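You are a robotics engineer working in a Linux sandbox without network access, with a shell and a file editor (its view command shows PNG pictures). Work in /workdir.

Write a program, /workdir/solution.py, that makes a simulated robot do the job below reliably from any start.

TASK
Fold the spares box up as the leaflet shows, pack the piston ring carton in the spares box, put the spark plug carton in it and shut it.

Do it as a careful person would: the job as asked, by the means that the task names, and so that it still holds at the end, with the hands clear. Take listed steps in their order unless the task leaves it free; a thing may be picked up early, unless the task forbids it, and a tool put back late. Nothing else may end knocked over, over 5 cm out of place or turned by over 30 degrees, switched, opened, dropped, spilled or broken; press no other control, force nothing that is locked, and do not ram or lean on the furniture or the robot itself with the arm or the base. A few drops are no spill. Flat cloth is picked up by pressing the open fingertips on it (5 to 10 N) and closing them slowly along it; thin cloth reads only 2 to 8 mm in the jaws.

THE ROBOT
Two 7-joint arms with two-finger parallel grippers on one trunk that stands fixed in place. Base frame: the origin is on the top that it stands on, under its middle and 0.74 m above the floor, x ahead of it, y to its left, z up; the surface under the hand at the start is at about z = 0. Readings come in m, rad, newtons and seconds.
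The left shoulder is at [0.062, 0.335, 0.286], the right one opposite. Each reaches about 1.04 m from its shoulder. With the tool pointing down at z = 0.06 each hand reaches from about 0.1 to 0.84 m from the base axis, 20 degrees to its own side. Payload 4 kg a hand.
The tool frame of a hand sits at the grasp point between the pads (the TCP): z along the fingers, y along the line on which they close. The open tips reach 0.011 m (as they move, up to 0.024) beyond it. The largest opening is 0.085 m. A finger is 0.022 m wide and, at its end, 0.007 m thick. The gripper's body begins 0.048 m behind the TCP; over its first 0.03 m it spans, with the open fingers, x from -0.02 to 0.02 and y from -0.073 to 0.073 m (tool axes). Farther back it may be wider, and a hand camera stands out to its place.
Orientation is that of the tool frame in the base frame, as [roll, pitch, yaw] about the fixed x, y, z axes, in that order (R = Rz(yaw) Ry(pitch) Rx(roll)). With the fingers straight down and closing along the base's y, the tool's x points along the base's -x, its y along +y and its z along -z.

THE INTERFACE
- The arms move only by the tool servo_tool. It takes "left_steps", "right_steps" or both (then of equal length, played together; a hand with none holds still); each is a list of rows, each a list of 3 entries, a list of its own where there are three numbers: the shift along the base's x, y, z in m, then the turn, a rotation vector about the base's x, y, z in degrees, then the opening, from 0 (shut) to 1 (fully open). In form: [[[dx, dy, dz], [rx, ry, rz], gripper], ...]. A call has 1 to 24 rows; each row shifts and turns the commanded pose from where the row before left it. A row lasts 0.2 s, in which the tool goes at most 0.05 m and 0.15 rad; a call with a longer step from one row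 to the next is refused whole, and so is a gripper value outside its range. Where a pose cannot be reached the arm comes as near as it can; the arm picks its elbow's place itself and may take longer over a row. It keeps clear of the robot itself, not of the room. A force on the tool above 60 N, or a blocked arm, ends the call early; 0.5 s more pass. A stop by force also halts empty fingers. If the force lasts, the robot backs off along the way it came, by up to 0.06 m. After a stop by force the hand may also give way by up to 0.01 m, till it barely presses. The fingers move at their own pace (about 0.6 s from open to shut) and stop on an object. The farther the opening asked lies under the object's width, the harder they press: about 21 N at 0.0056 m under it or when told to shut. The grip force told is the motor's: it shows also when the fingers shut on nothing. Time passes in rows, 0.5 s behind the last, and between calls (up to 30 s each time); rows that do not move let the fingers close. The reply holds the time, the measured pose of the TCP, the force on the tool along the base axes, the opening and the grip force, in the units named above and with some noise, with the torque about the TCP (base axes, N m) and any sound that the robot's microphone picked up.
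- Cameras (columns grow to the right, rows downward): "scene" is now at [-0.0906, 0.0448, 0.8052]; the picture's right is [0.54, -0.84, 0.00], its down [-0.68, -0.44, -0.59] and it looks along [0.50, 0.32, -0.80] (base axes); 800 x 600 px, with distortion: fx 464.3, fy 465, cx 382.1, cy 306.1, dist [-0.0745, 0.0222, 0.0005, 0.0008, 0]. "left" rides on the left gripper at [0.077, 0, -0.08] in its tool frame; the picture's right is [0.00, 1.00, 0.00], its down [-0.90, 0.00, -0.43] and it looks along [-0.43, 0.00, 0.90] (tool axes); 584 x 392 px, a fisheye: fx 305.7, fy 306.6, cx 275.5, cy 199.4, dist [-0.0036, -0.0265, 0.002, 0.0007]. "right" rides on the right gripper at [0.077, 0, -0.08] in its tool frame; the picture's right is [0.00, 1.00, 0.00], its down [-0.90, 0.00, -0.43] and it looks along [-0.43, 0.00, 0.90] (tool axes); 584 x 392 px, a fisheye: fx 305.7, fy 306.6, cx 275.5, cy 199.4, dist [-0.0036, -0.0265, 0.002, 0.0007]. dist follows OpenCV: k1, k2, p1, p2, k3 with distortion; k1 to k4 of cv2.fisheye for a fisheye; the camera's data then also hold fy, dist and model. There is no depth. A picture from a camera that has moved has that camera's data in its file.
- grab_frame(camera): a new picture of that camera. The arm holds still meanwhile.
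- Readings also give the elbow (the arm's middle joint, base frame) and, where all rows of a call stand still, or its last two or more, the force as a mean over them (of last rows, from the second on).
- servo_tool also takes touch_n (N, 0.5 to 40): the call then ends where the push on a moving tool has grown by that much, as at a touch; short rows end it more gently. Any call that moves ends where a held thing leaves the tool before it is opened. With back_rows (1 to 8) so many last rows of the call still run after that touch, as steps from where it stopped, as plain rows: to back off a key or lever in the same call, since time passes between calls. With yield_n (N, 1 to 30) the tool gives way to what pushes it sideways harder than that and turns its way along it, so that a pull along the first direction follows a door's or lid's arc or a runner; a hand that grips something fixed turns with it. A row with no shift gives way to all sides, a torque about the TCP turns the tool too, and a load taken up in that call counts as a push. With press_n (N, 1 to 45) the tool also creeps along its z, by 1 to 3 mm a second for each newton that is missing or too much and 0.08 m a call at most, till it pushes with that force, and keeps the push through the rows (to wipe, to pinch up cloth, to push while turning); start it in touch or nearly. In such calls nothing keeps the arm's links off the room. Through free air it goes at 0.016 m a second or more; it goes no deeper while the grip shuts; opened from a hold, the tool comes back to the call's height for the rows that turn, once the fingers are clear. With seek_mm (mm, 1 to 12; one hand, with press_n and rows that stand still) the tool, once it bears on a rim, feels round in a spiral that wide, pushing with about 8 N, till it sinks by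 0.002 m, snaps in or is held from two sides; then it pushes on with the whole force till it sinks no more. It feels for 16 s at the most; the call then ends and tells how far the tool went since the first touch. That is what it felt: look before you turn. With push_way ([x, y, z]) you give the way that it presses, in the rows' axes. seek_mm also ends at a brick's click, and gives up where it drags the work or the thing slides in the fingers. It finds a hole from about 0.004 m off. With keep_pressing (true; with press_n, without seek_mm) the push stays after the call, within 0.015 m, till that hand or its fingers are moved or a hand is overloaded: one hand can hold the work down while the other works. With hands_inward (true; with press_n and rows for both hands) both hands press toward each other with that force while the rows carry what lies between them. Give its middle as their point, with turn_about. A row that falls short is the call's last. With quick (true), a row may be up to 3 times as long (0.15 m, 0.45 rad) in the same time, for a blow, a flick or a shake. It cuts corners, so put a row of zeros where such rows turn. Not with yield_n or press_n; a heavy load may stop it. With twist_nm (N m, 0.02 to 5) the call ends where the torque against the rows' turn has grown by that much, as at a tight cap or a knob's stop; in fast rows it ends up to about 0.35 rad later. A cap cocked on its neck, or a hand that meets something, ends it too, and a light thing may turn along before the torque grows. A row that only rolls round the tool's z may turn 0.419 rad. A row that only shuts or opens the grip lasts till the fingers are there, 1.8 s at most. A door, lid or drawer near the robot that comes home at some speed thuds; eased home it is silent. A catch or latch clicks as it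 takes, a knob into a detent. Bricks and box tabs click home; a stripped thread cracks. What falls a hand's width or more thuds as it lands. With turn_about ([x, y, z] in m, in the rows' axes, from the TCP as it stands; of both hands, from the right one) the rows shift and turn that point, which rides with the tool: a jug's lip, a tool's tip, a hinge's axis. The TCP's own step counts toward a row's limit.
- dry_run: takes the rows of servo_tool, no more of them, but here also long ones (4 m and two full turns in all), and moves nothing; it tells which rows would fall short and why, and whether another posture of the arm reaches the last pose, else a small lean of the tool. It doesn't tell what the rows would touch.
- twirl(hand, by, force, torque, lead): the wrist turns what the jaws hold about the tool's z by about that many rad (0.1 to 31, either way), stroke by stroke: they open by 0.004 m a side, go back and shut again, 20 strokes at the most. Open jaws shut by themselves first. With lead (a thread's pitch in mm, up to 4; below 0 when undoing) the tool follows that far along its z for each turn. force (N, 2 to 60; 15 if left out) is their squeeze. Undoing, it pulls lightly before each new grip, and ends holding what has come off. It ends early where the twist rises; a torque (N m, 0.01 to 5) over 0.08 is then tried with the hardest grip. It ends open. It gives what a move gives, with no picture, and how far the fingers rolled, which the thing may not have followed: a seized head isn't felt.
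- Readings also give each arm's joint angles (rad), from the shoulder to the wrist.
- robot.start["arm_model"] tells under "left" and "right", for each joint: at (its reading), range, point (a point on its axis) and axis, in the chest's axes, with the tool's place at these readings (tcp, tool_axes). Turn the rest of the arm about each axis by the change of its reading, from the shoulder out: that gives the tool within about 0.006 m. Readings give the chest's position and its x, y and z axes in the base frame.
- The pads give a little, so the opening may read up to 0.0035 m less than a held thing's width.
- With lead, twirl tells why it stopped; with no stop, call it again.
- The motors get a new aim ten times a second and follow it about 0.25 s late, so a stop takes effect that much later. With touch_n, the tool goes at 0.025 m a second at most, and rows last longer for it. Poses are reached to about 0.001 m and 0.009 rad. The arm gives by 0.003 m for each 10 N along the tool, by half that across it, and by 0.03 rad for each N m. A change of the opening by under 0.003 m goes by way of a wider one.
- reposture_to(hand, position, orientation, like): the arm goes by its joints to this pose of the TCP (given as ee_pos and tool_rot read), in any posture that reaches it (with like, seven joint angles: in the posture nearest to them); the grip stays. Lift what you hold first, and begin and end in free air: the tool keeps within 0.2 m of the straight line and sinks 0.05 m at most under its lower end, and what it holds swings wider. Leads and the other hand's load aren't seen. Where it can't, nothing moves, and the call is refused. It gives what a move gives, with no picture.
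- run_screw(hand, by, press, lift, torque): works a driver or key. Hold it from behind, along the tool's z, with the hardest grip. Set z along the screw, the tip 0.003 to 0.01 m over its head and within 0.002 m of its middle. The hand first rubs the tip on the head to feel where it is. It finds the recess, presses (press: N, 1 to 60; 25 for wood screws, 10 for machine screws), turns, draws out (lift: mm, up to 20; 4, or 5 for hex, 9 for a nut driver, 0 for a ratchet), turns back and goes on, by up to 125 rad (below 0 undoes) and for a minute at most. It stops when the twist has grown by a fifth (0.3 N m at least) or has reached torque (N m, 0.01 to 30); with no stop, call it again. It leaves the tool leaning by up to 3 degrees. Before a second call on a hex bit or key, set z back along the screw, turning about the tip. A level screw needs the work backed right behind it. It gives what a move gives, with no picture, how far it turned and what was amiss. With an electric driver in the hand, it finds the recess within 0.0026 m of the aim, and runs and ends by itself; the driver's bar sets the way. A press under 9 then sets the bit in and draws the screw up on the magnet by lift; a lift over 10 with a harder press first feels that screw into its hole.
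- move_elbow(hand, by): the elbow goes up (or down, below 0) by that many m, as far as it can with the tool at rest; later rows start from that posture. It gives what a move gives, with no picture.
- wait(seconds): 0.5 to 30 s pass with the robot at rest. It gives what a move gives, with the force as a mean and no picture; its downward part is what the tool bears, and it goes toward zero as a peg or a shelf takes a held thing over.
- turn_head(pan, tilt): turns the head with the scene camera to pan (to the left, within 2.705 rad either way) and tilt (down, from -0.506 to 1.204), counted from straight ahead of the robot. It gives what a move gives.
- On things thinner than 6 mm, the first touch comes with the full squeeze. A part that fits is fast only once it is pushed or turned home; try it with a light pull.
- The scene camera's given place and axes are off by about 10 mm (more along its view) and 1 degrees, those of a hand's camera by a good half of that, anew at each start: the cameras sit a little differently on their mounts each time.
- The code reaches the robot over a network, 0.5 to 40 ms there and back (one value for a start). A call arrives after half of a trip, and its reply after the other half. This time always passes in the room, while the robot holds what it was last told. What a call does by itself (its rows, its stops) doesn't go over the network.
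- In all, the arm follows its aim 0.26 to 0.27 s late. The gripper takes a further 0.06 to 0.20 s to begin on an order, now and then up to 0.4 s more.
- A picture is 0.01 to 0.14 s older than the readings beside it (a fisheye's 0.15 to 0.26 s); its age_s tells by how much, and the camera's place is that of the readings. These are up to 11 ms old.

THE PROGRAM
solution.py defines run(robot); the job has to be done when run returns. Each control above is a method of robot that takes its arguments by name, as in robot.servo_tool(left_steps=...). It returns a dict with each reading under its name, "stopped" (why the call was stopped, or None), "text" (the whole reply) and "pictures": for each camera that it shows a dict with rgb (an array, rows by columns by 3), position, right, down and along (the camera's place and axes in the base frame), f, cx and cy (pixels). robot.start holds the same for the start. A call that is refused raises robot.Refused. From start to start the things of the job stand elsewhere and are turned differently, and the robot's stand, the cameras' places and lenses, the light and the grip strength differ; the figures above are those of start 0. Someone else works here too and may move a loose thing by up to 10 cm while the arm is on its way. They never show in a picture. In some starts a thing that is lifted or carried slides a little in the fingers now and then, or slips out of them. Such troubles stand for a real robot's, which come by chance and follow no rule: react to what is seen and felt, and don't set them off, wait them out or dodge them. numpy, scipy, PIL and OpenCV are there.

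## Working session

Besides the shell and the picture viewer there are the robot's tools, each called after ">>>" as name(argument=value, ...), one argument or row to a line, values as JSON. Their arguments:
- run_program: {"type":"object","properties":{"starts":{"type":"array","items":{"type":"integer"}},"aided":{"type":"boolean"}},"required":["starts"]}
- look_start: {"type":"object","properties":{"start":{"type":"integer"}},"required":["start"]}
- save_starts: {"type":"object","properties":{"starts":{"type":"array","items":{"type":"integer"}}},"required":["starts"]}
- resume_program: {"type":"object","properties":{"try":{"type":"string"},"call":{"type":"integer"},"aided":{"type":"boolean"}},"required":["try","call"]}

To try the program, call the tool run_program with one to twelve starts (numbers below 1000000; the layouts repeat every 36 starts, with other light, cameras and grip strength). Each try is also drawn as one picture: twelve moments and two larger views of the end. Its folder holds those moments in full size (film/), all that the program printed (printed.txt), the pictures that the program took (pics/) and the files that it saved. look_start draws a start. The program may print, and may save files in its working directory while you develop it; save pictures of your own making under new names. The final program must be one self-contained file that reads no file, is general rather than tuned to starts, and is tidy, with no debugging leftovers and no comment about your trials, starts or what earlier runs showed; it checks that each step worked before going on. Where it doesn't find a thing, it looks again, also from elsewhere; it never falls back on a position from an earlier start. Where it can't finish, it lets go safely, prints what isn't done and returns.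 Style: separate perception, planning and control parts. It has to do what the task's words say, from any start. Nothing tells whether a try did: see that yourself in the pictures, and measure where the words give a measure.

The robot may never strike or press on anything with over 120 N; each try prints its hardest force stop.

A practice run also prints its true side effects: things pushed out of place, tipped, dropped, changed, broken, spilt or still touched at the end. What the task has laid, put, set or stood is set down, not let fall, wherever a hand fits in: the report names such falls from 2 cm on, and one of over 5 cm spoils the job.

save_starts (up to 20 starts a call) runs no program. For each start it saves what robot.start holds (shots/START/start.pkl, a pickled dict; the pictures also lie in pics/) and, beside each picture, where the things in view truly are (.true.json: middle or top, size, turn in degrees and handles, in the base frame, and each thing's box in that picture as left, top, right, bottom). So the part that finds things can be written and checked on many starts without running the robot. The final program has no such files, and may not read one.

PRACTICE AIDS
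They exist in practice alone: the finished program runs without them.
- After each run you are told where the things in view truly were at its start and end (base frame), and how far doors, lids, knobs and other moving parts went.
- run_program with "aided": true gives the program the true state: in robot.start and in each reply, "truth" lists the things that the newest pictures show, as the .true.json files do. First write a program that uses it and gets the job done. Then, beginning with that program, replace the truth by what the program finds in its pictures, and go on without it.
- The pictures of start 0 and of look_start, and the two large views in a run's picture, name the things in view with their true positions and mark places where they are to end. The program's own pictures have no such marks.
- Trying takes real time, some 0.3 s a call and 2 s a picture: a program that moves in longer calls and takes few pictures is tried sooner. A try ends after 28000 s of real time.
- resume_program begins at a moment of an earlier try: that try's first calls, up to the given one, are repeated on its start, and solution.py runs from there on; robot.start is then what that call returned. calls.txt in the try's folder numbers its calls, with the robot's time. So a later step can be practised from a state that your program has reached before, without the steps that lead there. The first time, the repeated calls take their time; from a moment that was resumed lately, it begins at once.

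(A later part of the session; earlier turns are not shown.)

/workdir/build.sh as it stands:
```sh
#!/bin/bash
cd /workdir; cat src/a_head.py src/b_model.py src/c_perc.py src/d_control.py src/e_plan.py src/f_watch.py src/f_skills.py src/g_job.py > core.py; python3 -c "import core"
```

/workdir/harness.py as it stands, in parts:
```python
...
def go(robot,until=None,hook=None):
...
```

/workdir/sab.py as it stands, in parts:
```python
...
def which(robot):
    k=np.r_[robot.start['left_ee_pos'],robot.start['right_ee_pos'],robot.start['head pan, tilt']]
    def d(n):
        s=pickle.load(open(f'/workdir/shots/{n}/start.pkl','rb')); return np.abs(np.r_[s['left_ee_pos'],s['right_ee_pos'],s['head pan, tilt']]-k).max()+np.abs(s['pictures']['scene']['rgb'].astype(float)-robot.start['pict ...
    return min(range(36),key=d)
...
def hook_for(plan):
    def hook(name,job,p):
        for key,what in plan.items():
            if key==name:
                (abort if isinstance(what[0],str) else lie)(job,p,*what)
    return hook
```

```bash
cd /workdir && cat src/f_skills.py
```

```text
# ============================================================================= the hands' work

class Folder:
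    """The folding moves.  Each one works on the box as it was last seen."""

    def __init__(self, arms, watch):
        self.arms = arms
        self.watch = watch

    @property
    def frame(self):
        return self.watch.box.frame

    def fly(self, hand, point, R, opening=0.0):
        self.watch.fly(hand, tip_pose(self.frame, point, R, opening))

    def hold_down(self, hand, spot, R, newtons):
        self.fly(hand, (*spot, 0.075), R)
        self.arms.lower(hand, tip_pose(self.frame, (*spot, 0.015 - tip_corners(R)[:, 2].min()), R))
        self.arms.press(hand, newtons)

    def meet_edge(self, hand, edge, outward, R, newtons):
        """Slide a fingertip over the table till it bears on a cut edge.

        Returns the pose for a given place of its leading corner, where that corner is now, and
        how far the arm gives under the load.
        """
        arms, frame = self.arms, self.frame
        corners = tip_corners(R)
        corner = corners[corners @ outward < (corners @ outward).min() + 0.001].mean(axis=0)

        def pose(point):
            return tip_pose(frame, point - corner, R)

        def felt():
            return frame.local(arms.tip(hand)) + corner

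        edge, way = vec(edge[0], edge[1], 0), frame.R @ outward
        arms.move(hand, [pose(edge + outward * 0.006 + UP * 0.006)], step=0.02)
        arms.move(hand, [pose(edge + outward * 0.006 - UP * 0.0007)], step=0.004, rest=2)
        overhanging = felt()[2] < -0.0002
        if overhanging:                         # beyond the table's edge: slide in just over it
            arms.shift(hand, UP * (0.0003 - felt()[2]), rest=2)
            arms.shift(hand, -way * 0.007, step=0.003, rest=1)
            arms.shift(hand, -way * 0.004 - UP * 0.001, step=0.003, rest=2)
        else:
            arms.shift(hand, -way * 0.011 - UP * max(0, felt()[2]), step=0.003, rest=2)
        for _ in range(3):
            load = arms.force(hand) @ way
            if load > 0.85 * newtons:
                break
            sink = 0 if overhanging else np.clip(felt()[2] - 0.0002, 0, 0.001)
            arms.shift(hand, -way * min(0.005, (newtons - load) / 1600) - UP * sink, step=0.003, rest=2)
        if arms.force(hand) @ way < 0.6 * newtons:
            raise Setback("the finger did not meet the card's edge")
        return pose, felt(), (arms.measured(hand).p - arms.aim[hand].p) @ way

    def start_crease(self, hand, fold, R):
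        """Lift a flat panel by its edge, far enough that a fingertip gets under it afterwards."""
        outward, length = heading(fold.outward), fold.length
        pose, edge, give = self.meet_edge(hand, vec(*fold.crease, 0) + outward * length, outward, R, 11)
        crease = (edge - outward * length) * (1, 1, 0)
        self.arms.move(hand, [pose(crease + outward * ((length - give) * np.cos(a) - 0.002 * np.sin(a))
                                   + UP * (length - give / 2) * np.sin(a))
                              for a in np.radians((3, 6, 9, 12, 15, 20, 25, 30, 35, 40))], rest=1)
        self.arms.move(hand, [pose(crease + outward * (length * out + 0.008) + UP * up)
                              for out, up in ((0.77, 0.62 * length), (1, 0.4 * length), (1, 0.003))], step=0.02)

    def fold_panel(self, hand, fold, camera, lean_back=0):
        """Raise a panel, press it over, hold it there and let it spring back."""
        arms, outward, length = self.arms, heading(fold.outward), fold.length
        crease = vec(*fold.crease, CARD / 2)
        if self.watch.box.angles[fold.panel] < 20:
            self.start_crease(hand, fold, attitude(camera))

        def behind(angle):
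            if angle <= 65:
                point = (crease + length * slope(outward, angle) - outward * 0.004
                         - UP * np.interp(angle, (10, 60), (0.007, 0.009)))
                return touch_pose(self.frame, point, attitude(camera), -outward)
            R = attitude(camera, fold.outward, np.interp(angle, (60, 130), (0, lean_back)))
            inward = slope(outward, angle + 90)
            point = crease + (length - 0.009) * slope(outward, angle) - inward * CARD / 2
            return touch_pose(self.frame, point, R, inward)

        start = touch_pose(self.frame, crease + outward * (length + 0.006) + UP * 0.002, attitude(camera), -outward)
        angles = [10, 15, 22, 30, 40, 50, 60, 75, *np.linspace(90, fold.overfold, 7)]
        arms.move(hand, [start] + [behind(angle) for angle in angles], rest=1)
        if fold.sink:
            arms.shift(hand, -UP * fold.sink, step=0.002)
        arms.wait(fold.seconds)
        arms.move(hand, [behind(angle) for angle in np.linspace(fold.overfold, 0.45 * fold.overfold, 6)])

    def fold_far(self, fold):
        u = fold.crease[0]
        self.fly(LEFT, (u, fold.crease[1] + fold.length + 0.018, 0.06), attitude(90))
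        self.hold_down(RIGHT, (u, -0.03), holding_attitude(self.frame, (u, -0.03), self.arms.reading["left_elbow"]), 25)
        self.watch.confirm()
        self.fold_panel(LEFT, fold, 90)

    def fold_near(self, fold):
        u = fold.crease[0]
        self.hold_down(LEFT, (u, -fold.crease[1] - 0.047), attitude(90, 90, 12), 30)
        self.fly(RIGHT, (u, fold.crease[1] - fold.length - 0.018, 0.06), attitude(90))
        self.watch.confirm()
        self.fold_panel(RIGHT, fold, 90, lean_back=25)

    def fold_flap(self):
        self.fly(LEFT, (-0.315, 0, 0.06), attitude(180))
        self.hold_down(RIGHT, (-0.16, 0), attitude(0, -30, 18), 28)
        self.watch.confirm()
        self.fold_panel(LEFT, LID_FLAP, 180)

    def draw(self, place):
        """Take the upright far side between the left fingers and slide the box to `place`."""
        R = attitude(0)
        self.fly(LEFT, (0, SIDE, 0.075), R, 0.034)
        self.watch.confirm()
        self.arms.lower(LEFT, tip_pose(self.frame, (0, SIDE, 0.022), R, 0.034))
        start = tip_pose(self.frame, (0, SIDE, 0.022), R)
        self.arms.move(LEFT, [start], rest=4)
        if self.arms.measured(LEFT).opening < 0.001:
            raise Setback("the fingers shut beside the wall")
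        end = tip_pose(place, (0, SIDE, 0.022), R)
        self.watch.expect(frame=place)
        self.arms.move(LEFT, [blend(start, end, k) for k in np.linspace(0, 1, 20)[1:]], step=0.01, rest=2)
        self.arms.move(LEFT, [tip_pose(place, (0, SIDE, z), R, 0.034) for z in (0.022, 0.022, 0.022, 0.075)])

    def fold_ear(self, hand, side, end, camera, pitch=0):
        """Sweep an ear inward, then pinch it against its side so that it stays square."""
        def jaws(u, inner, outer, height=0.014, lean=2):
            point = vec(0, side * SIDE, CARD / 2) + rot_x(-2 * side) @ (end * u, -side * (inner + outer) / 2, height)
            return tip_pose(self.frame, point, rot_x(-side * lean) @ attitude(camera, 0, pitch), abs(inner - outer))

        arms = self.arms
        self.watch.fly(hand, jaws(0.118, -0.05, -0.05, 0.07, 18))
        arms.move(hand, [jaws(0.118, -0.042, -0.042, 0.011, 18)], step=0.02)
        arms.move(hand, [jaws(0.118, 0.007, 0.007, 0.008, 18), jaws(0.116, 0.022, 0.022, 0.008, 18),
                         jaws(0.105, 0.028, 0.028, 0.010, 12)], step=0.01, rest=1)
        arms.move(hand, [jaws(0.105, 0.027, -0.012)], rest=3)
        arms.move(hand, [jaws(0.085, 0.030, -0.010), jaws(0.06, 0.032, -0.006), jaws(0.036, 0.028, -0.002)],
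                  step=0.01, rest=1)
        arms.move(hand, [jaws(0.036, 0.028 - 0.015 * k, -0.002 + 0.001 * k) for k in (0.25, 0.5, 0.75, 1)], rest=3)
        arms.move(hand, [jaws(0.036, 0.026, -0.002, height) for height in (0.014, 0.014, 0.07)], step=0.015, rest=1)

    def open_ears(self, side):
        return [end for end, name in ((-1, "back"), (1, "front")) if self.watch.box.angles[f"{side} {name} ear"] < 80]

    def fold_near_ears(self):
        self.hold_down(LEFT, (0, 0.043), attitude(90, 90, 18), 20)
        self.watch.confirm()
        for end in self.open_ears("near"):
            self.fold_ear(RIGHT, -1, end, 0, pitch=8 if end < 0 else 0)

    def fold_far_ears(self):
        self.fly(LEFT, (0, 0.15, 0.09), attitude(180, 90, 18))
        self.hold_down(RIGHT, (0, -0.01), attitude(0, -85, 10), 12)
        self.watch.confirm()
        for end in self.open_ears("far"):
            self.fold_ear(LEFT, 1, end, 180)
        self.fly(LEFT, (0, 0.17, 0.09), attitude(150))

    def curl_front(self):
        """Lift the front strip by its end, twice, so that both its creases begin to give."""
        R, outward, edge = attitude(0), heading(0), front_point(0, 0)
        for newtons, walls, lag, sink in ((10, (1.5, 3, 4.5, 6, 8, 10, 12, 14, 16), 0.004, 0.0005),
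                                          (8, (2, 4, 6, 8, 10, 12, 14, 17, 20, 23, 26, 29, 32, 35), 0.003, 0.005)):
            pose, met, give = self.meet_edge(RIGHT, edge, outward, R, newtons)
            self.arms.move(RIGHT, [pose(met + front_point(wall, min(2 * wall, 30 + wall)) - edge
                                        - vec(np.interp(wall, (7, 25), (give, lag)), 0, min(sink, wall / 1000)))
                                   for wall in walls], rest=1)
            half = 0.6 * walls[-1]
            self.arms.move(RIGHT, [pose(front_point(half, 2 * half) + (0.012, 0, 0.0005 - sink)),
                                   pose(vec(0.193, FRONT_LINE, 0.001 * walls[-1] - 0.005))], step=0.01)

    def front_jaws(self, point, opening, pitch=0):
        """The right hand astride the front wall, with the pad of its inner finger at `point`."""
        R = rot_y(pitch) @ attitude(90, -90, 8)
        return tip_pose(self.frame, np.asarray(point) + R[:, 1] * opening / 2, R, opening)

    def fold_front(self):
        wall, top, inner = (self.watch.box.angles[panel] for panel in ("front wall", "wall top", "inner wall"))
        self.hold_down(LEFT, (-0.04, FRONT_LINE), attitude(170, 155, 16), 22)
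        self.watch.confirm()
        if top + inner > 75:
            self.gather_front()
        else:
            self.fly(RIGHT, (0.2, FRONT_LINE, 0.05), attitude(0))
            if wall + top < 25:
                self.curl_front()
            self.raise_front()
        self.watch.expect(angles=HALF_ROLLED)
        self.roll_front()
        self.click_tabs()

    def raise_front(self):
        """Push the curled strip up and over, then open the jaws astride the front wall."""
        def behind(wall, bend, opening, pitch):
            point = front_point(wall, bend, 0.036) + CARD / 2 * slope(heading(0), wall + bend - 90)
            if wall + bend < 90:
                point[0] = front_point(wall, bend)[0]
            return self.front_jaws(point + rot_y(pitch) @ (FINGER_END, 0, 0) - (0.002, 0, 0), opening, pitch)

        # The jaws stay shut while they push sideways, as a single fingertip would curl under.
        arms = self.arms
        arms.move(RIGHT, [self.front_jaws((u, FRONT_LINE, z), 0) for u, z in ((0.202, 0.02), (0.175, 0.026))],
                  step=0.02)
        arms.move(RIGHT, [behind(*stage) for stage in (
            (20, 40, 0, 0), (30, 55, 0, 0), (40, 62, 0, 0), (55, 70, 0, 5), (70, 72, 0, 8),
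            (80, 78, 0, 5), (88, 84, 0, 3))], step=0.008, rest=2)
        if norm(arms.force(RIGHT)) < 1.8:
            raise Setback("the finger did not get behind the front wall")
        arms.move(RIGHT, [behind(88, 84, opening, 3) for opening in np.linspace(0.004, 0.048, 12)]
                  + [behind(88, 88, 0.048, 10)], rest=2)

    def gather_front(self):
        """Stand a half-rolled wall up again with the outer finger, the inner one on the inner wall."""
        def astride(wall, clear=0.0, opening=0.04):
            pitch = np.interp(wall, (50, 88), (35, 10))
            corner = front_point(wall, 0, -WALL_TOP) + CARD / 2 * slope(heading(0), wall - 90)
            return self.front_jaws(corner + rot_y(pitch) @ (-opening, 0, clear - 0.008), opening, pitch)

        self.watch.fly(RIGHT, astride(40, 0.04))
        self.arms.move(RIGHT, [astride(wall) for wall in range(40, 89, 8)], step=0.008, rest=1)

    def roll_front(self):
        """Roll the inner wall down over the ears and pinch it against the front wall."""
        def jaws(u, z, opening, pitch=0):
            return self.front_jaws((u, FRONT_LINE, z), opening, pitch)

        arms = self.arms
        arms.move(RIGHT, [jaws(0.036, 0.045, 0.04, 8), jaws(0.036, 0.035, 0.038, 5), jaws(0.036, 0.025, 0.038, 3),
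                          jaws(0.037, 0.015, 0.038), jaws(0.038, 0.008, 0.037)], step=0.008, rest=1)
        arms.move(RIGHT, [jaws(0.046, 0.008, 0.028)], step=0.008, rest=4)
        for z in (0.008, 0.006, 0.005):         # the tabs scrape over the floor, and may stick on it
            arms.move(RIGHT, [jaws(0.056, z, 0.018)], step=0.008, rest=4)
            arms.move(RIGHT, [jaws(0.068, z, 0)], step=0.008, rest=4)
            if arms.measured(RIGHT).opening < 0.012:
                break
        else:
            raise Setback("the inner wall would not go home")
        arms.move(RIGHT, [jaws(0.068, 0.003, 0)], rest=4)
        arms.move(RIGHT, [jaws(0.053, 0.006, 0.03)], rest=3)
        arms.shift(RIGHT, UP * 0.068)

    def click_tabs(self):
        """Press on the top of the front wall till both its tabs are heard to go into their slots."""
        for v in (FRONT_LINE, -0.047, 0.047):
            self.arms.move(RIGHT, [self.front_jaws((0.066, v, RIM + z), 0) for z in (0.02, 0.008)], rest=3)
            self.arms.move(RIGHT, [self.front_jaws((0.066, v, RIM - 0.006), 0)], step=0.003, rest=2)
            self.arms.shift(RIGHT, UP * 0.03)
            if self.arms.clicks >= 2:
                return
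        raise Setback("the tabs did not click home")

    def swing_back_wall(self):
        """Break the back wall's crease by swinging the lid up by its far wing."""
        crease, level = vec(BACK, 0, CARD / 2), rot_y(-20) @ attitude(180)

        def on_wing(angle, opening=0.0, clear=0.0):
            point = vec(-0.196, LID_SIDE, 0.017) - level[:, 2] * clear
            return tip_pose(self.frame, crease + rot_y(angle) @ (point - crease), rot_y(angle) @ level, opening)

        arms = self.arms
        self.watch.fly(LEFT, on_wing(0, 0.034, 0.05))
        self.hold_down(RIGHT, (0.03, -0.015), attitude(0, -10, 25), 20)
        self.watch.confirm()
        arms.move(LEFT, [on_wing(0, 0.034)], step=0.02)
        arms.move(LEFT, [on_wing(0)], rest=4)
        if arms.measured(LEFT).opening < 0.001:
            raise Setback("the fingers shut beside the wing")
        arms.move(LEFT, [on_wing(angle) for angle in (2, 5, *range(10, 56, 5), 55, 55, 48, 41, 34, 27)])
        arms.set_opening(LEFT, 0.026)
        arms.move(LEFT, [on_wing(27, 0.026, 0.05)])

    def raise_lid(self):
        """Stand the back wall up from behind and crease the lid forward on it."""
        R = attitude(180, 172, 35)

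        def behind(wall, lid):
            """Wedge the finger under the lid's end, then bring it down toward the back wall."""
            if wall + lid < 55:
                point = lid_point(wall, lid, LID) + 0.02 * slope(heading(0), -55)
            else:
                point = lid_point(wall, lid, np.interp(wall + lid, (55, 75), (LID - 0.02, 0.075)))
            return touch_pose(self.frame, (point[0], 0, max(point[2], 0.021)), R, heading(0))

        arms, start = self.arms, touch_pose(self.frame, (-0.28, 0, 0.021), R, heading(0))
        if self.watch.box.angles["back wall"] < 10:
            self.swing_back_wall()
            self.watch.expect(angles={"back wall": 17})
            self.watch.fly(LEFT, start)
        else:
            self.watch.fly(LEFT, start)
            self.hold_down(RIGHT, (0.03, -0.015), attitude(0, -10, 25), 20)
        arms.move(LEFT, [behind(wall, 0) for wall in range(10, 91, 5)]
                  + [behind(90, lid) for lid in (5, 10, 15, 20, 24)], step=0.02)
        arms.wait(8)
        arms.move(LEFT, [behind(wall, 10) for wall in (90, 80, 70, 60, 50, 42, 35)], step=0.03)
        arms.shift(LEFT, self.frame.R @ (-0.04, 0, 0))

    def on_lid(self, wall, lid, along=0.12, opening=0.0):
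        """The left hand behind the box, its foremost finger on the lid."""
        R = attitude(90, 172, 33)
        finger = tip_corners(R, (opening / 2, opening / 2 + FINGER_END))
        corner = leading(finger, slope(heading(180), wall + lid + 90))
        return tip_pose(self.frame, lid_point(wall, lid, along) - corner, R, opening)

    def lower_lid(self, drop):
        """From ajar, with one left finger on the lid and the other behind the back wall."""
        ajar = self.on_lid(90, 65, 0.076, FULL_OPENING)
        self.arms.move(LEFT, [ajar._replace(p=ajar.p - UP * drop)], step=0.004, rest=2)
        if norm(self.arms.force(LEFT)) > 15:
            raise Setback("the lid is blocked")

    def tuck_lid_in(self):
        """The left jaws bring the lid over and back the box; the right finger tucks the flap in."""
        arms, frame, on_lid = self.arms, self.frame, self.on_lid
        on_rim, tucking, back = attitude(0, -10, 25), attitude(0, -55, 9), heading(180)

        def on_flap(angle):
            u, _, z = lid_point(90, 65, LID, 0) + FLAP * slope(back, 155 + angle)
            return touch_pose(frame, (u + 0.0005, 0, max(RIM + 0.0025, z - 0.011)), tucking, back)

        self.watch.fly(LEFT, on_lid(25, 10))
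        self.watch.fly(RIGHT, touch_pose(frame, (0.061, -0.012, 0.07), on_rim, back))
        arms.move(RIGHT, [touch_pose(frame, (0.061, -0.012, RIM - 0.0025), on_rim, back)], step=0.005, rest=2)
        if arms.force(RIGHT)[2] < 3:
            raise Setback("the finger did not find the front wall")
        arms.move(LEFT, [on_lid(*angles) for angles in ((40, 10), (55, 15), (70, 15), (85, 15))], step=0.02)
        arms.move(LEFT, [on_lid(90, *stage) for stage in (
            (20, 0.118, 0), (30, 0.11, 0.02), (40, 0.095, 0.05), (47, 0.08, FULL_OPENING))], step=0.01, rest=2)
        arms.move(RIGHT, [touch_pose(frame, (0.075, -0.012, 0.06), on_rim, back),
                          touch_pose(frame, (0.11, 0, 0.07), tucking, back)])
        arms.move(LEFT, [on_lid(90, lid, 0.076, FULL_OPENING) for lid in (53, 59, 65)], step=0.01, rest=1)
        arms.move(RIGHT, [on_flap(angle) for angle in (50, 60, 70, 80, 90, 97, 103)], step=0.005, rest=2)
        self.lower_lid(0.008)
        self.lower_lid(0.016)
        self.watch.expect(angles=LID_AJAR)
        arms.move(RIGHT, [touch_pose(frame, point, tucking, back) for point in ((0.09, 0, 0.062), (0.13, 0, 0.1))],
                  step=0.015)

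    def shut_lid(self):
        if is_tucked_in(self.watch.box):
            self.watch.fly(LEFT, self.on_lid(90, 65, 0.076, FULL_OPENING))
        else:
            self.tuck_lid_in()
        self.lower_lid(0.032)
        self.arms.wait(8)
        self.arms.shift(LEFT, self.frame.R @ (-0.003, 0, 0.01), step=0.003)
        self.arms.shift(LEFT, self.frame.R @ (-0.03, 0, 0.06), step=0.02)


class Carrier:
    """Picks cartons up and sets them down with the left hand."""

    def __init__(self, arms, watch):
        self.arms = arms
        self.watch = watch

    def holds(self, carton):
        return abs(self.arms.measured(LEFT).opening - carton.size[1]) < 0.007

    def slide(self, carton, place, goal):
        """Put the shut fingers on a carton and draw it out of a tight corner."""
        arms, way = self.arms, goal.origin - place.origin
        R = attitude(azimuth_of(carton_grip(carton, place, 0, 0).R[:, 0]), azimuth_of(way), 12)
        level = Frame(place.origin, 0)
        self.watch.fly(LEFT, touch_pose(level, UP * 0.09, R, -UP))
        if arms.move(LEFT, [touch_pose(level, UP * 0.012, R, -UP)], step=0.005, touch=3):
            arms.shift(LEFT, -UP * 0.002, rest=1)
            arms.shift(LEFT, way + unit(way) * 0.003, step=0.004, rest=1)
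            self.watch.cartons[carton] = goal
        arms.shift(LEFT, -R[:, 2] * 0.06, step=0.02)

    def pick(self, carton):
        watch, arms, opening = self.watch, self.arms, carton.size[1] + 2 * FINGER_ROOM
        place = watch.hover_over(carton)
        goal = roomy_place(carton, watch.box, watch.cartons)
        if goal is not place:
            self.slide(carton, place, goal)
            place = watch.hover_over(carton)
        watch.fly(LEFT, carton_grip(carton, place, 0.06, opening))
        if arms.move(LEFT, [carton_grip(carton, place, floor_under(place, watch.box), opening)],
                     step=0.005, rest=1, touch=6):
            arms.shift(LEFT, UP * 0.002)
        arms.set_opening(LEFT, carton.size[1] - 0.012)
        if not self.holds(carton):
            raise Setback(f"the fingers missed the {carton.name}")
        return place

    def bring(self, carton, place, hang):
        """Carry the carton to above `place`, no higher than the box and the other carton ask."""
        margin = 0.023 + hang
        clearance = clearance_over([self.watch.box], least=0.017 + margin, most=RIM + margin, margin=margin)
        above = carton_grip(carton, place, 0.032, self.arms.aim[LEFT].opening)
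        self.arms.fly(LEFT, raised(above, clearance), clearance)
        if not self.holds(carton):
            raise Setback(f"the {carton.name} slipped out of the fingers")

    def set_down(self, carton, place, hang):
        arms = self.arms
        resting = carton_grip(carton, place, floor_under(place, self.watch.box), arms.aim[LEFT].opening)
        arms.move(LEFT, [resting._replace(p=resting.p - UP * 0.006)], step=0.005, touch=4)
        if not self.holds(carton) or arms.measured(LEFT).p[2] > resting.p[2] + 0.014 + hang:
            raise Setback(f"the {carton.name} did not come to rest as it should")
        arms.set_opening(LEFT, carton.size[1] + 0.008)
        arms.shift(LEFT, UP * 0.065, step=0.02)
        self.watch.cartons[carton] = place

    def carry(self, carton, place, check):
        """Move the carton to `place`; if that goes wrong while it is held, put it back."""
        source = self.pick(carton)
        hang = source.origin[2]                 # one that was leaning hangs lower in the fingers
        try:
            self.bring(carton, place, hang)
            check()
            self.set_down(carton, place, hang)
        except Setback:
            if self.holds(carton):
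                self.bring(carton, source, hang)
                self.set_down(carton, source, hang)
            raise
        if hang > 0.01:
            raise Setback(f"the {carton.name} was stood on its edge and has yet to be laid flat")

    def park(self, carton):
        watch = self.watch
        clutter = clutter_in(watch.look_over_table(), PARKING)
        self.carry(carton, parking_place(carton, watch.box, watch.cartons, clutter), lambda: None)

    def pack(self, carton):
        self.carry(carton, self.watch.box.frame.moved(*carton.berth), self.watch.confirm)
```

```bash
cd /workdir && cat src/g_job.py harness.py sab.py sm.sh x4.py
```

```text
# ============================================================================= the job

class Job:
    """Goes through the leaflet's steps; looks at the outcome of each and repeats it if need be."""

    def __init__(self, robot):
        self.arms = Arms(robot)
        self.watch = Watch(robot, self.arms)
        self.folder = Folder(self.arms, self.watch)
        self.carrier = Carrier(self.arms, self.watch)

    def stages(self):
        def fold(name, place, act, angles, slack):
            return name, partial(self.fold, name, place, act, angles, slack)

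        folder = self.folder
        return [
            ("finding the blank", self.watch.find_blank),
            ("finding the cartons", self.watch.find_cartons),
            fold("the far side", None, partial(folder.fold_far, FAR_SIDE),
                 {"far side": 85, "far back ear": -10, "far front ear": -10}, 4),
            fold("the near side", TRAY_PLACE, partial(folder.fold_near, NEAR_SIDE),
                 {"near side": 85, "near back ear": -10, "near front ear": -10}, 4),
            fold("the near ears", TRAY_PLACE, folder.fold_near_ears, {"near back ear": 89, "near front ear": 89}, 10),
            fold("the far ears", TRAY_PLACE, folder.fold_far_ears, {"far back ear": 89, "far front ear": 89}, 10),
            fold("the front wall", TRAY_PLACE, folder.fold_front,
                 {"front wall": 90, "wall top": 81, "inner wall": 98}, 15),
            fold("the far wing", LID_PLACE, partial(folder.fold_far, FAR_WING), {"far wing": 90}, 4.5),
            fold("the near wing", LID_PLACE, partial(folder.fold_near, NEAR_WING), {"near wing": 90}, 4.5),
            fold("the lid's flap", LID_PLACE, folder.fold_flap, {"flap": 58}, 15),
            fold("the back wall", LID_PLACE, folder.raise_lid, {"back wall": 45, "lid": 10}, 15),
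            *((f"packing the {carton.name}", partial(self.pack, carton)) for carton in CARTONS),
            ("shutting the lid", self.shut),
        ]

    def attempt(self, act, *arguments):
        """Whether `act` ran to its end; if not, the hands let go and withdraw."""
        try:
            act(*arguments)
        except Setback:
            self.arms.withdraw()
            return False
        return True

    def make_ready(self, place, parking=True):
        """Set aside the cartons that are in the way, and draw the box to `place` if one is asked."""
        watch = self.watch
        for _ in range(2 * TRIES):
            in_the_way = parking and cartons_in_the_way(watch.box, watch.cartons)
            if in_the_way:
                self.attempt(self.carrier.park, in_the_way[0])
            elif place and not watch.box.frame.near(place, 0.012, 4):
                self.attempt(self.folder.draw, place)
            else:
                return
            watch.inspect()
        raise Unfinished("the working place could not be put in order")

    def fold(self, name, place, act, angles, slack):
        for tried in range(TRIES):
            self.make_ready(place)
            smooth = self.attempt(act)
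            if smooth:
                self.watch.expect(angles=angles)
            self.watch.inspect(angles)
            lacking = max(angles[panel] - self.watch.box.angles[panel] for panel in leading_panels(angles))
            if lacking < slack + tried and (smooth or tried):
                return
        raise Unfinished(f"{name} would not stay folded")

    def is_packed(self, carton):
        return carton in self.watch.in_view and lies_inside(carton, self.watch.cartons[carton], self.watch.box)

    def pack(self, carton):
        for tried in range(TRIES + 2):
            smooth = self.attempt(self.carrier.pack, carton)
            self.watch.inspect()
            if self.is_packed(carton) and (smooth or tried >= TRIES - 1):
                return
        raise Unfinished(f"the {carton.name} could not be laid in the box")

    def shut(self):
        for carton in CARTONS:
            if not self.is_packed(carton):
                self.pack(carton)
        angles = {"back wall": 88, "lid": 92}
        for _ in range(TRIES):
            if not is_tucked_in(self.watch.box):
                self.make_ready(LID_PLACE, parking=False)
            if self.attempt(self.folder.shut_lid):
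                self.watch.expect(angles=angles)
            self.watch.inspect(angles)
            if is_shut(self.watch.box) and not self.watch.in_view:
                return
        raise Unfinished("the lid would not stay shut")


def run(robot):
    job = Job(robot)
    stages = job.stages()
    for index, (_, work) in enumerate(stages):
        try:
            work()
        except (Unfinished, Setback, robot.Refused) as trouble:
            job.arms.withdraw()
            print(f"Stopped, because {trouble}. Not done: {', '.join(name for name, _ in stages[index:])}.")
            return
    print("The spares box is folded, packed and shut.")
"dev harness: logging proxy + truth stubs"
import sys, inspect, pickle, time, os, glob, traceback, copy
import numpy as np
import core
from core import *
NAMES={'far side':'right side','near side':'left side','far front ear':'right front ear','far back ear':'right back ear','near front ear':'left front ear','near back ear':'left back ear',
 'front wall':'front wall','wall top':'wall top','inner wall':'inner wall','back wall':'back wall','lid':'lid','flap':'lid flap','far wing':'right lid wing','near wing':'left lid wing'}
SHORT={'far side':'fs','near side':'ns','far front ear':'ffe','far back ear':'fbe','near front ear':'nfe','near back ear':'nbe','front wall':'fw','wall top':'wt','inner wall':'iw','back wall':'bw','lid':'lid','flap':'fl','far wing':'fwi','near wing':'nwi'}
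def true_box(T,fresh,hint=-45):
    b=T['spares box']; yaw=wrap(b['yaw']-90-hint,180)+hint; R=rot_z(yaw)[:2,:2]
    P={'right side':(0,.0864),'left side':(0,-.0864),'front wall':(.0715,0),'back wall':(-.0716,0),'lid':None}
    E=[np.array(b['centre'][:2])]
    for n,p in P.items():
        if p and 'spares box '+n in fresh and 'spares box' in fresh: E.append(np.array(T['spares box '+n]['pivot'][:2])-R@p)
    ang={k:0. for k in PANELS}
    for k,n in NAMES.items():
        if 'spares box '+n in T: ang[k]=T['spares box '+n]['now']
    return Box(Frame(np.mean(E,0),yaw),ang)
class Proxy:
    def __init__(s,robot):
        s._r=robot; s.start=robot.start; s.T={}; s.fresh=set(); s.n=0; s.job=None; s.log=open('log.txt','a',buffering=1); s.last={}; s.stage=''; s.pics=0; s.seen={}
        s.see(robot.start)
    def see(s,r):
        s.fresh=set()
        for t in r.get('truth',[]): s.T[t['name']]=t; s.fresh.add(t['name'])
    def truth(s): return true_box(s.T,s.fresh) if 'spares box' in s.T else None
    def say(s,*a): print(*a,file=s.log)
    def __getattr__(s,name):
        f=getattr(s._r,name)
        if name=='Refused': return f
        def call(**kw):
            try: r=f(**kw)
            except s._r.Refused as e: s.say('  REFUSED',name,str(e)[:200]); raise
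            s.n+=1; s.see(r)
            try: s.note(name,kw,r)
            except Exception: s.say(traceback.format_exc())
            return r
        return call
    def note(s,name,kw,r):
        fr=sys._getframe(2); st=[]
        while fr:
            if fr.f_code.co_filename.endswith('core.py'): st.append(fr.f_code.co_name)
            fr=fr.f_back
        st=[x for x in st[::-1] if x not in('do','<lambda>','run','move','<listcomp>','<genexpr>','attempt','fold','shoot','look')]
        tb=s.truth(); box=s.job.watch.box if s.job and s.job.watch.box else tb
        o=f"{s.n} {r.get('time_s',0):.0f}s {'/'.join(st[-2:])}"
        if name=='grab_frame':
            s.pics+=1; f=f"v{s.n:03d}_{kw['camera']}.pkl"
            pickle.dump(dict(pic=r['pictures'][kw['camera']],hand=kw['camera'],stage=s.stage,stack=st,reading={k:v for k,v in r.items() if k!='pictures'},
                truth=tb and (tb.frame.origin,tb.frame.yaw,tb.angles),belief=box and (box.frame.origin,box.frame.yaw,box.angles),T=copy.deepcopy(s.T),mount=s.job.watch.mount,spheres=np.vstack([hand_spheres(s.job.arms.measured(h),h==kw['camera']) for h in SHOULDERS])),open(f,'wb')); o+=' '+f
        hands=[h for h in SHOULDERS if h+'_steps' in kw] or ([h for h in SHOULDERS if np.linalg.norm(r[h+'_force'])>2] if name=='wait' else [])
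        for h in hands:
            R=Rotation.from_euler('xyz',r[h+'_tool_rot']).as_matrix(); tip=np.array(r[h+'_ee_pos'])+R[:,2]*tip_reach(r[h+'_width'])
            F=np.array(r.get(h+'_mean force',r[h+'_force'])); fm=box.frame if box else Frame((0,0),0)
            o+=f" {h[0]}({','.join('%.0f'%x if abs(x)>10 else '%.1f'%x for x in fm.local(tip)*1000)})"
            if np.linalg.norm(F)>1.8: o+=f" F({','.join('%.0f'%x for x in F@fm.R)})"
            if r[h+'_width']>0.0008: o+=f" w{r[h+'_width']*1000:.0f}"
        if hands and 'roll_front' in st:
            o+=' L(%s)'%','.join('%.0f'%x for x in np.array(r['left_force'])@box.frame.R)
        if name=='reposture_to': o+=' '+' '.join('%.2f'%x for x in r[kw['hand']+'_joint angles'])+' like '+' '.join('%.2f'%x for x in kw['like'])+' off %.1f'%(1000*norm(np.array(r[kw['hand']+'_ee_pos'])-kw['position']))
        if tb and 'spares box' in s.fresh:
            if box:
                e=box.frame.local(tb.frame.origin)*1000; y=wrap(tb.frame.yaw-box.frame.yaw)
                if np.abs(e).max()>1.5 or abs(y)>1: o+=f" box({e[0]:.0f},{e[1]:.0f},{y:.0f}d)"
            if s.T['spares box']['tilt']>1: o+=f" tilt{s.T['spares box']['tilt']}"
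        if tb:
            for k,a in tb.angles.items():
                if k in SHORT and abs(a-s.last.get(k,0))>=1.5: o+=f" {SHORT[k]}={a:.0f}"; s.last[k]=a
        extra=[l for l in r['text'].split('\n') if not l.startswith(('time_s','left_','right_','chest','head','left joints','right joints'))]
        if name!='grab_frame': o+=' '+' '.join(extra)[:200]
        s.say(o)
        if name!='grab_frame':
            with open('q.txt','a') as fq: print(s.n,s.stage,*[h[0]+' '+' '.join('%.2f'%x for x in r[h+'_joint angles']) for h in SHOULDERS],file=fq)
        for n,t in s.T.items():
            if 'carton' in n and n in s.fresh:
                c=np.array(t['centre']); old=s.seen.get(n)
                if old is not None and np.linalg.norm(c-old)>0.004 and not {'bring','set_down'}&set(st): s.say('   moved',n,np.round(old,3),np.round(c,3),t['yaw'],'tilt',t.get('tilt'))
                s.seen[n]=c
def summary(p):
    tb=p.truth()
    if tb: p.say('==',p.stage,'%.0fs'%(time.time()-p.t0),' '.join(f"{SHORT[k]}={a:.0f}" for k,a in tb.angles.items() if k in SHORT and abs(a)>1.5))
def spy(p):
    def e(b):
        t=p.truth()
        if not t: return ''
        d=t.frame.local(b.frame.origin)*1000; return 'err(%.1f,%.1f,%.1fd)'%(d[0],d[1],wrap(b.frame.yaw-t.frame.yaw))
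    rec=core.recognise
    def recognise(views,box,panels):
        n=p.searches; b=rec(views,box,panels); t=p.truth()
        p.say('  SEE',len(views),'search'*(p.searches-n),*(('NONE',) if b is None else (e(b),'ag%.2f'%agreement(views,b),*[f"{SHORT[k]}={b.angles[k]:.0f}/{t.angles[k] if t else 0:.0f}({agreement(views,b,[k]):.2f})" for k in panels])))
        return b
    core.recognise=recognise; p.searches=0
    for nm in('search_box','search_folds'):
        def mk(f):
            def g(*a): p.searches+=1; return f(*a)
            return g
        setattr(core,nm,mk(getattr(core,nm)))
    fit=core.fit_box
    def fit_box(views,box,*a,**k):
        b=fit(views,box,*a,**k); who=sys._getframe(1).f_code.co_name
        if who in('confirm','measure_blank'): p.say('  FIT',who,e(b),*['ag%.2f/%d'%(agreement([v],b),len(Outline(v,b).panel)) for v in views])
        return b
    core.fit_box=fit_box
    sc=core.search_carton
    def search_carton(view,c,w):
        pl,score=sc(view,c,w); t=p.T.get(c.name); st=[f.function for f in inspect.stack(0)]
        if t:
            d=norm(pl.origin[:2]-t['centre'][:2])*1000
            if 'hover_over' in st and 'find_cartons' not in st or score>CARTON_SEEN and d>12: p.say('  CARTON',c.name[:6],'%.2f'%score,'off %.0f %.0fd'%(d,wrap(pl.yaw-t['yaw'],180)),'z%.0f tilt%s'%(pl.origin[2]*1000,t.get('tilt')) if pl.origin[2]>1e-4 or t.get('tilt',0)>3 else '')
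        return pl,score
    core.search_carton=search_carton
    init=core.Setback.__init__
    def told(s,*a): init(s,*a); p.say('  SETBACK',*a)
    core.Setback.__init__=told
def go(robot,until=None,hook=None):
    p=Proxy(robot); job=p.job=core.Job(p); p.t0=time.time(); first=0; saved={}; spy(p)
    key=lambda r:np.r_[r['time_s']/100,r['left_ee_pos'],r['right_ee_pos'],r['left_joint angles'],r['right_joint angles']]
    if robot.start['time_s']>0:
        best=min(((np.abs(S['key']-key(robot.start)).max(),f,S) for f in glob.glob('/workdir/runs/*/stages.pkl') for S in pickle.load(open(f,'rb')).values()),key=lambda x:x[0])
        S=best[2]; p.say('resumed',best[:2],S['next']); first=S['next']; p.n=S['n']; p.T={**S['T'],**p.T}
        job.arms.aim=S['aim']; job.arms.clicks=S['clicks']; job.watch.__dict__.update(S['watch'])
    try:
        for i,(name,step) in enumerate(job.stages()):
            if i<first: continue
            p.stage=name
            if hook: hook(name,job,p)
            step(); summary(p)
            saved[i]=copy.deepcopy(dict(key=key(job.arms.reading),next=i+1,n=p.n,T=p.T,aim=job.arms.aim,clicks=job.arms.clicks,
                watch={k:v for k,v in job.watch.__dict__.items() if k not in('arms','robot')}))
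            pickle.dump(saved,open('stages.pkl','wb'))
            if name==until: break
    except Exception:
        p.say('FAILED',p.stage,traceback.format_exc()[-700:]); summary(p)
"dev: sabotage chosen steps to exercise the retries"
import harness, core, pickle, glob, numpy as np
from core import *
def which(robot):
    k=np.r_[robot.start['left_ee_pos'],robot.start['right_ee_pos'],robot.start['head pan, tilt']]
    def d(n):
        s=pickle.load(open(f'/workdir/shots/{n}/start.pkl','rb')); return np.abs(np.r_[s['left_ee_pos'],s['right_ee_pos'],s['head pan, tilt']]-k).max()+np.abs(s['pictures']['scene']['rgb'].astype(float)-robot.start['pictures']['scene']['rgb']).mean()/1000
    return min(range(36),key=d)
def abort(job,p,func,nth):
    "raise a Setback at the nth arms.move called (at any depth) within func"
    import sys
    a=job.arms; real=a.move; n=[0]
    def move(*A,**K):
        f=sys._getframe(1); names=[]
        while f: names.append(f.f_code.co_name); f=f.f_back
        if func in names and 'fly' not in names:
            n[0]+=1
            if n[0]==nth: a.move=real; raise Setback('SABOTAGE %s %d'%(func,nth))
        return real(*A,**K)
    a.move=move
def lie(job,p,du,dv,t):
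    w=job.watch; real=job.make_ready
    def mr(*a,**k):
        real(*a,**k); job.make_ready=real
        w.box=w.last_seen=w.box.changed(w.box.frame.moved(du,dv,t)); p.say('  SABOTAGE belief moved',du,dv,t)
    job.make_ready=mr
def hook_for(plan):
    def hook(name,job,p):
        for key,what in plan.items():
            if key==name:
                (abort if isinstance(what[0],str) else lie)(job,p,*what)
    return hook
#!/bin/bash
# summary of the last run call (or run number $1)
cd /workdir; n=${1:-$(ls runs | tail -1 | cut -c1-3)}
for d in runs/${n}_*; do echo "## $d"; grep -E "^==" $d/log.txt | tail -1; grep -E "stopped in|REFUSED|short by|SETBACK|moved|search|NONE" $d/log.txt | grep -vE "changed by as much|left the tool" | cut -c1-200; grep -A14 FAILED $d/log.txt | grep -E "FAILED|Setback|Error|Unfin" | cut -c1-150; done
"layout 4 experiments"
import harness, core, pickle
from core import *
def setup(robot):
    p=harness.Proxy(robot); job=p.job=core.Job(p); p.t0=0; harness.spy(p)
    job.watch.box=job.watch.last_seen=Box(Frame((.061,-.174),89))
    return p,job,job.arms,job.watch
def leaf(p): t=p.T['box leaflet']; p.say('   LEAF',t['centre'],t['yaw'],t['tilt'],'box leaflet' in p.fresh)
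def dry(p,a,hand,path,tag):
    steps=[];last=a.aim[hand]
    for pose in path:
        steps.append([(pose.p-last.p).tolist(),Rotation.from_matrix(pose.R@last.R.T).as_rotvec(degrees=True).tolist(),pose.opening/.085]); last=pose
    r=p._r.dry_run(**{hand+'_steps':steps}); p.say('DRY',tag,r['text'][:300])
def run(robot):
    p,job,a,w=setup(robot); high=lambda place:.32
    f=Frame((.351,.041),-11); R=attitude(-90,0,30)@rot_y(40); down=attitude(-90,0,30)[:,2]
    def grip(depth,op): return tip_pose(f,vec(.0545,0,.265)+down*depth,R,op)
    a.fly(RIGHT,RIGHT_AWAY,high); a.straighten(RIGHT)
    a.fly(LEFT,grip(-.06,.07),high); a.straighten(LEFT); w.shoot()
    a.lower(LEFT,grip(.028,.07)); leaf(p)
    a.set_opening(LEFT,0,5); leaf(p)
    a.shift(LEFT,UP*.03,step=.01,rest=4); w.shoot('scene'); leaf(p)
    a.shift(LEFT,UP*.04+(.1,.1,0),step=.02,rest=4); w.shoot('scene'); leaf(p)
    a.shift(LEFT,-UP*.05,step=.01,rest=3); a.move(LEFT,[a.aim[LEFT]._replace(p=a.aim[LEFT].p-UP*.03)],step=.005,touch=3); leaf(p)
    a.set_opening(LEFT,.05); a.shift(LEFT,-f.R@down*.08); w.shoot('scene'); leaf(p)
    lv=Frame((0,0),0); R=attitude(0)
    a.fly(LEFT,tip_pose(lv,(.225,-.2,.05),R),lambda pl:.32 if pl[0]>.3 else .1); a.straighten(LEFT)
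    a.move(LEFT,[tip_pose(lv,(.225,-.2,-.0005),R)],step=.01,rest=2)
    for k in range(3): a.shift(LEFT,vec(-.012,0,0),step=.004,rest=3)
    w.shoot('scene'); p.say(p.T['spares box'])
    a.shift(LEFT,UP*.15)
    c=Frame((.044,.241),-25)
    a.fly(LEFT,tip_pose(lv,(.2,.1,.15),attitude(-25,-25,20)),lambda pl:.1); a.straighten(LEFT)
    for lean in(25,35,45,55):
      for off in(0,.02):
        R=attitude(0,0,lean); dry(p,a,LEFT,[tip_pose(c,vec(off,0,.012)-R[:,2]*d,R,.04) for d in(.1,.05,.02,0)],'plug %d %.2f'%(lean,off))
    for lean in(25,35,45):
        R=attitude(-25,-70,lean); dry(p,a,LEFT,[tip_pose(lv,vec(.044,.241,.022)-R[:,2]*d,R,0) for d in(.1,.05,.02,0)],'plug top %d'%lean)
    c=Frame((.118,.08),126-180)
    for lean in(0,10,20):
        R=attitude(0,0,lean); dry(p,a,LEFT,[tip_pose(c,vec(0,0,.008)+UP*d,R,.066) for d in(.1,.05,.02,0)],'ring %d'%lean)
```

```bash
cd /workdir && ./build.sh && cat > solution.py <<'E'
import sys; sys.path.insert(0,'/workdir')
import harness, sab
PLANS={1:{'shutting the lid':('tuck_lid_in',10)},2:{'shutting the lid':('shut_lid',13)},3:{'shutting the lid':('tuck_lid_in',7)},
 5:{'the near ears':('fold_ear',4)},6:{'the back wall':('raise_lid',12)},7:{'shutting the lid':('tuck_lid_in',4)}}
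def run(robot):
    n=sab.which(robot); open('log.txt','a').write('layout %d %s\n'%(n,PLANS.get(n)))
    harness.go(robot,hook=sab.hook_for(PLANS.get(n,{})))
E
ls runs | tail -5; df -h /workdir | tail -1; nproc
```

```text
058_start1013
058_start1014
059_start4
060_start4
061_start4
/dev/vda        252G  4.8G   77G   6% /
2
```

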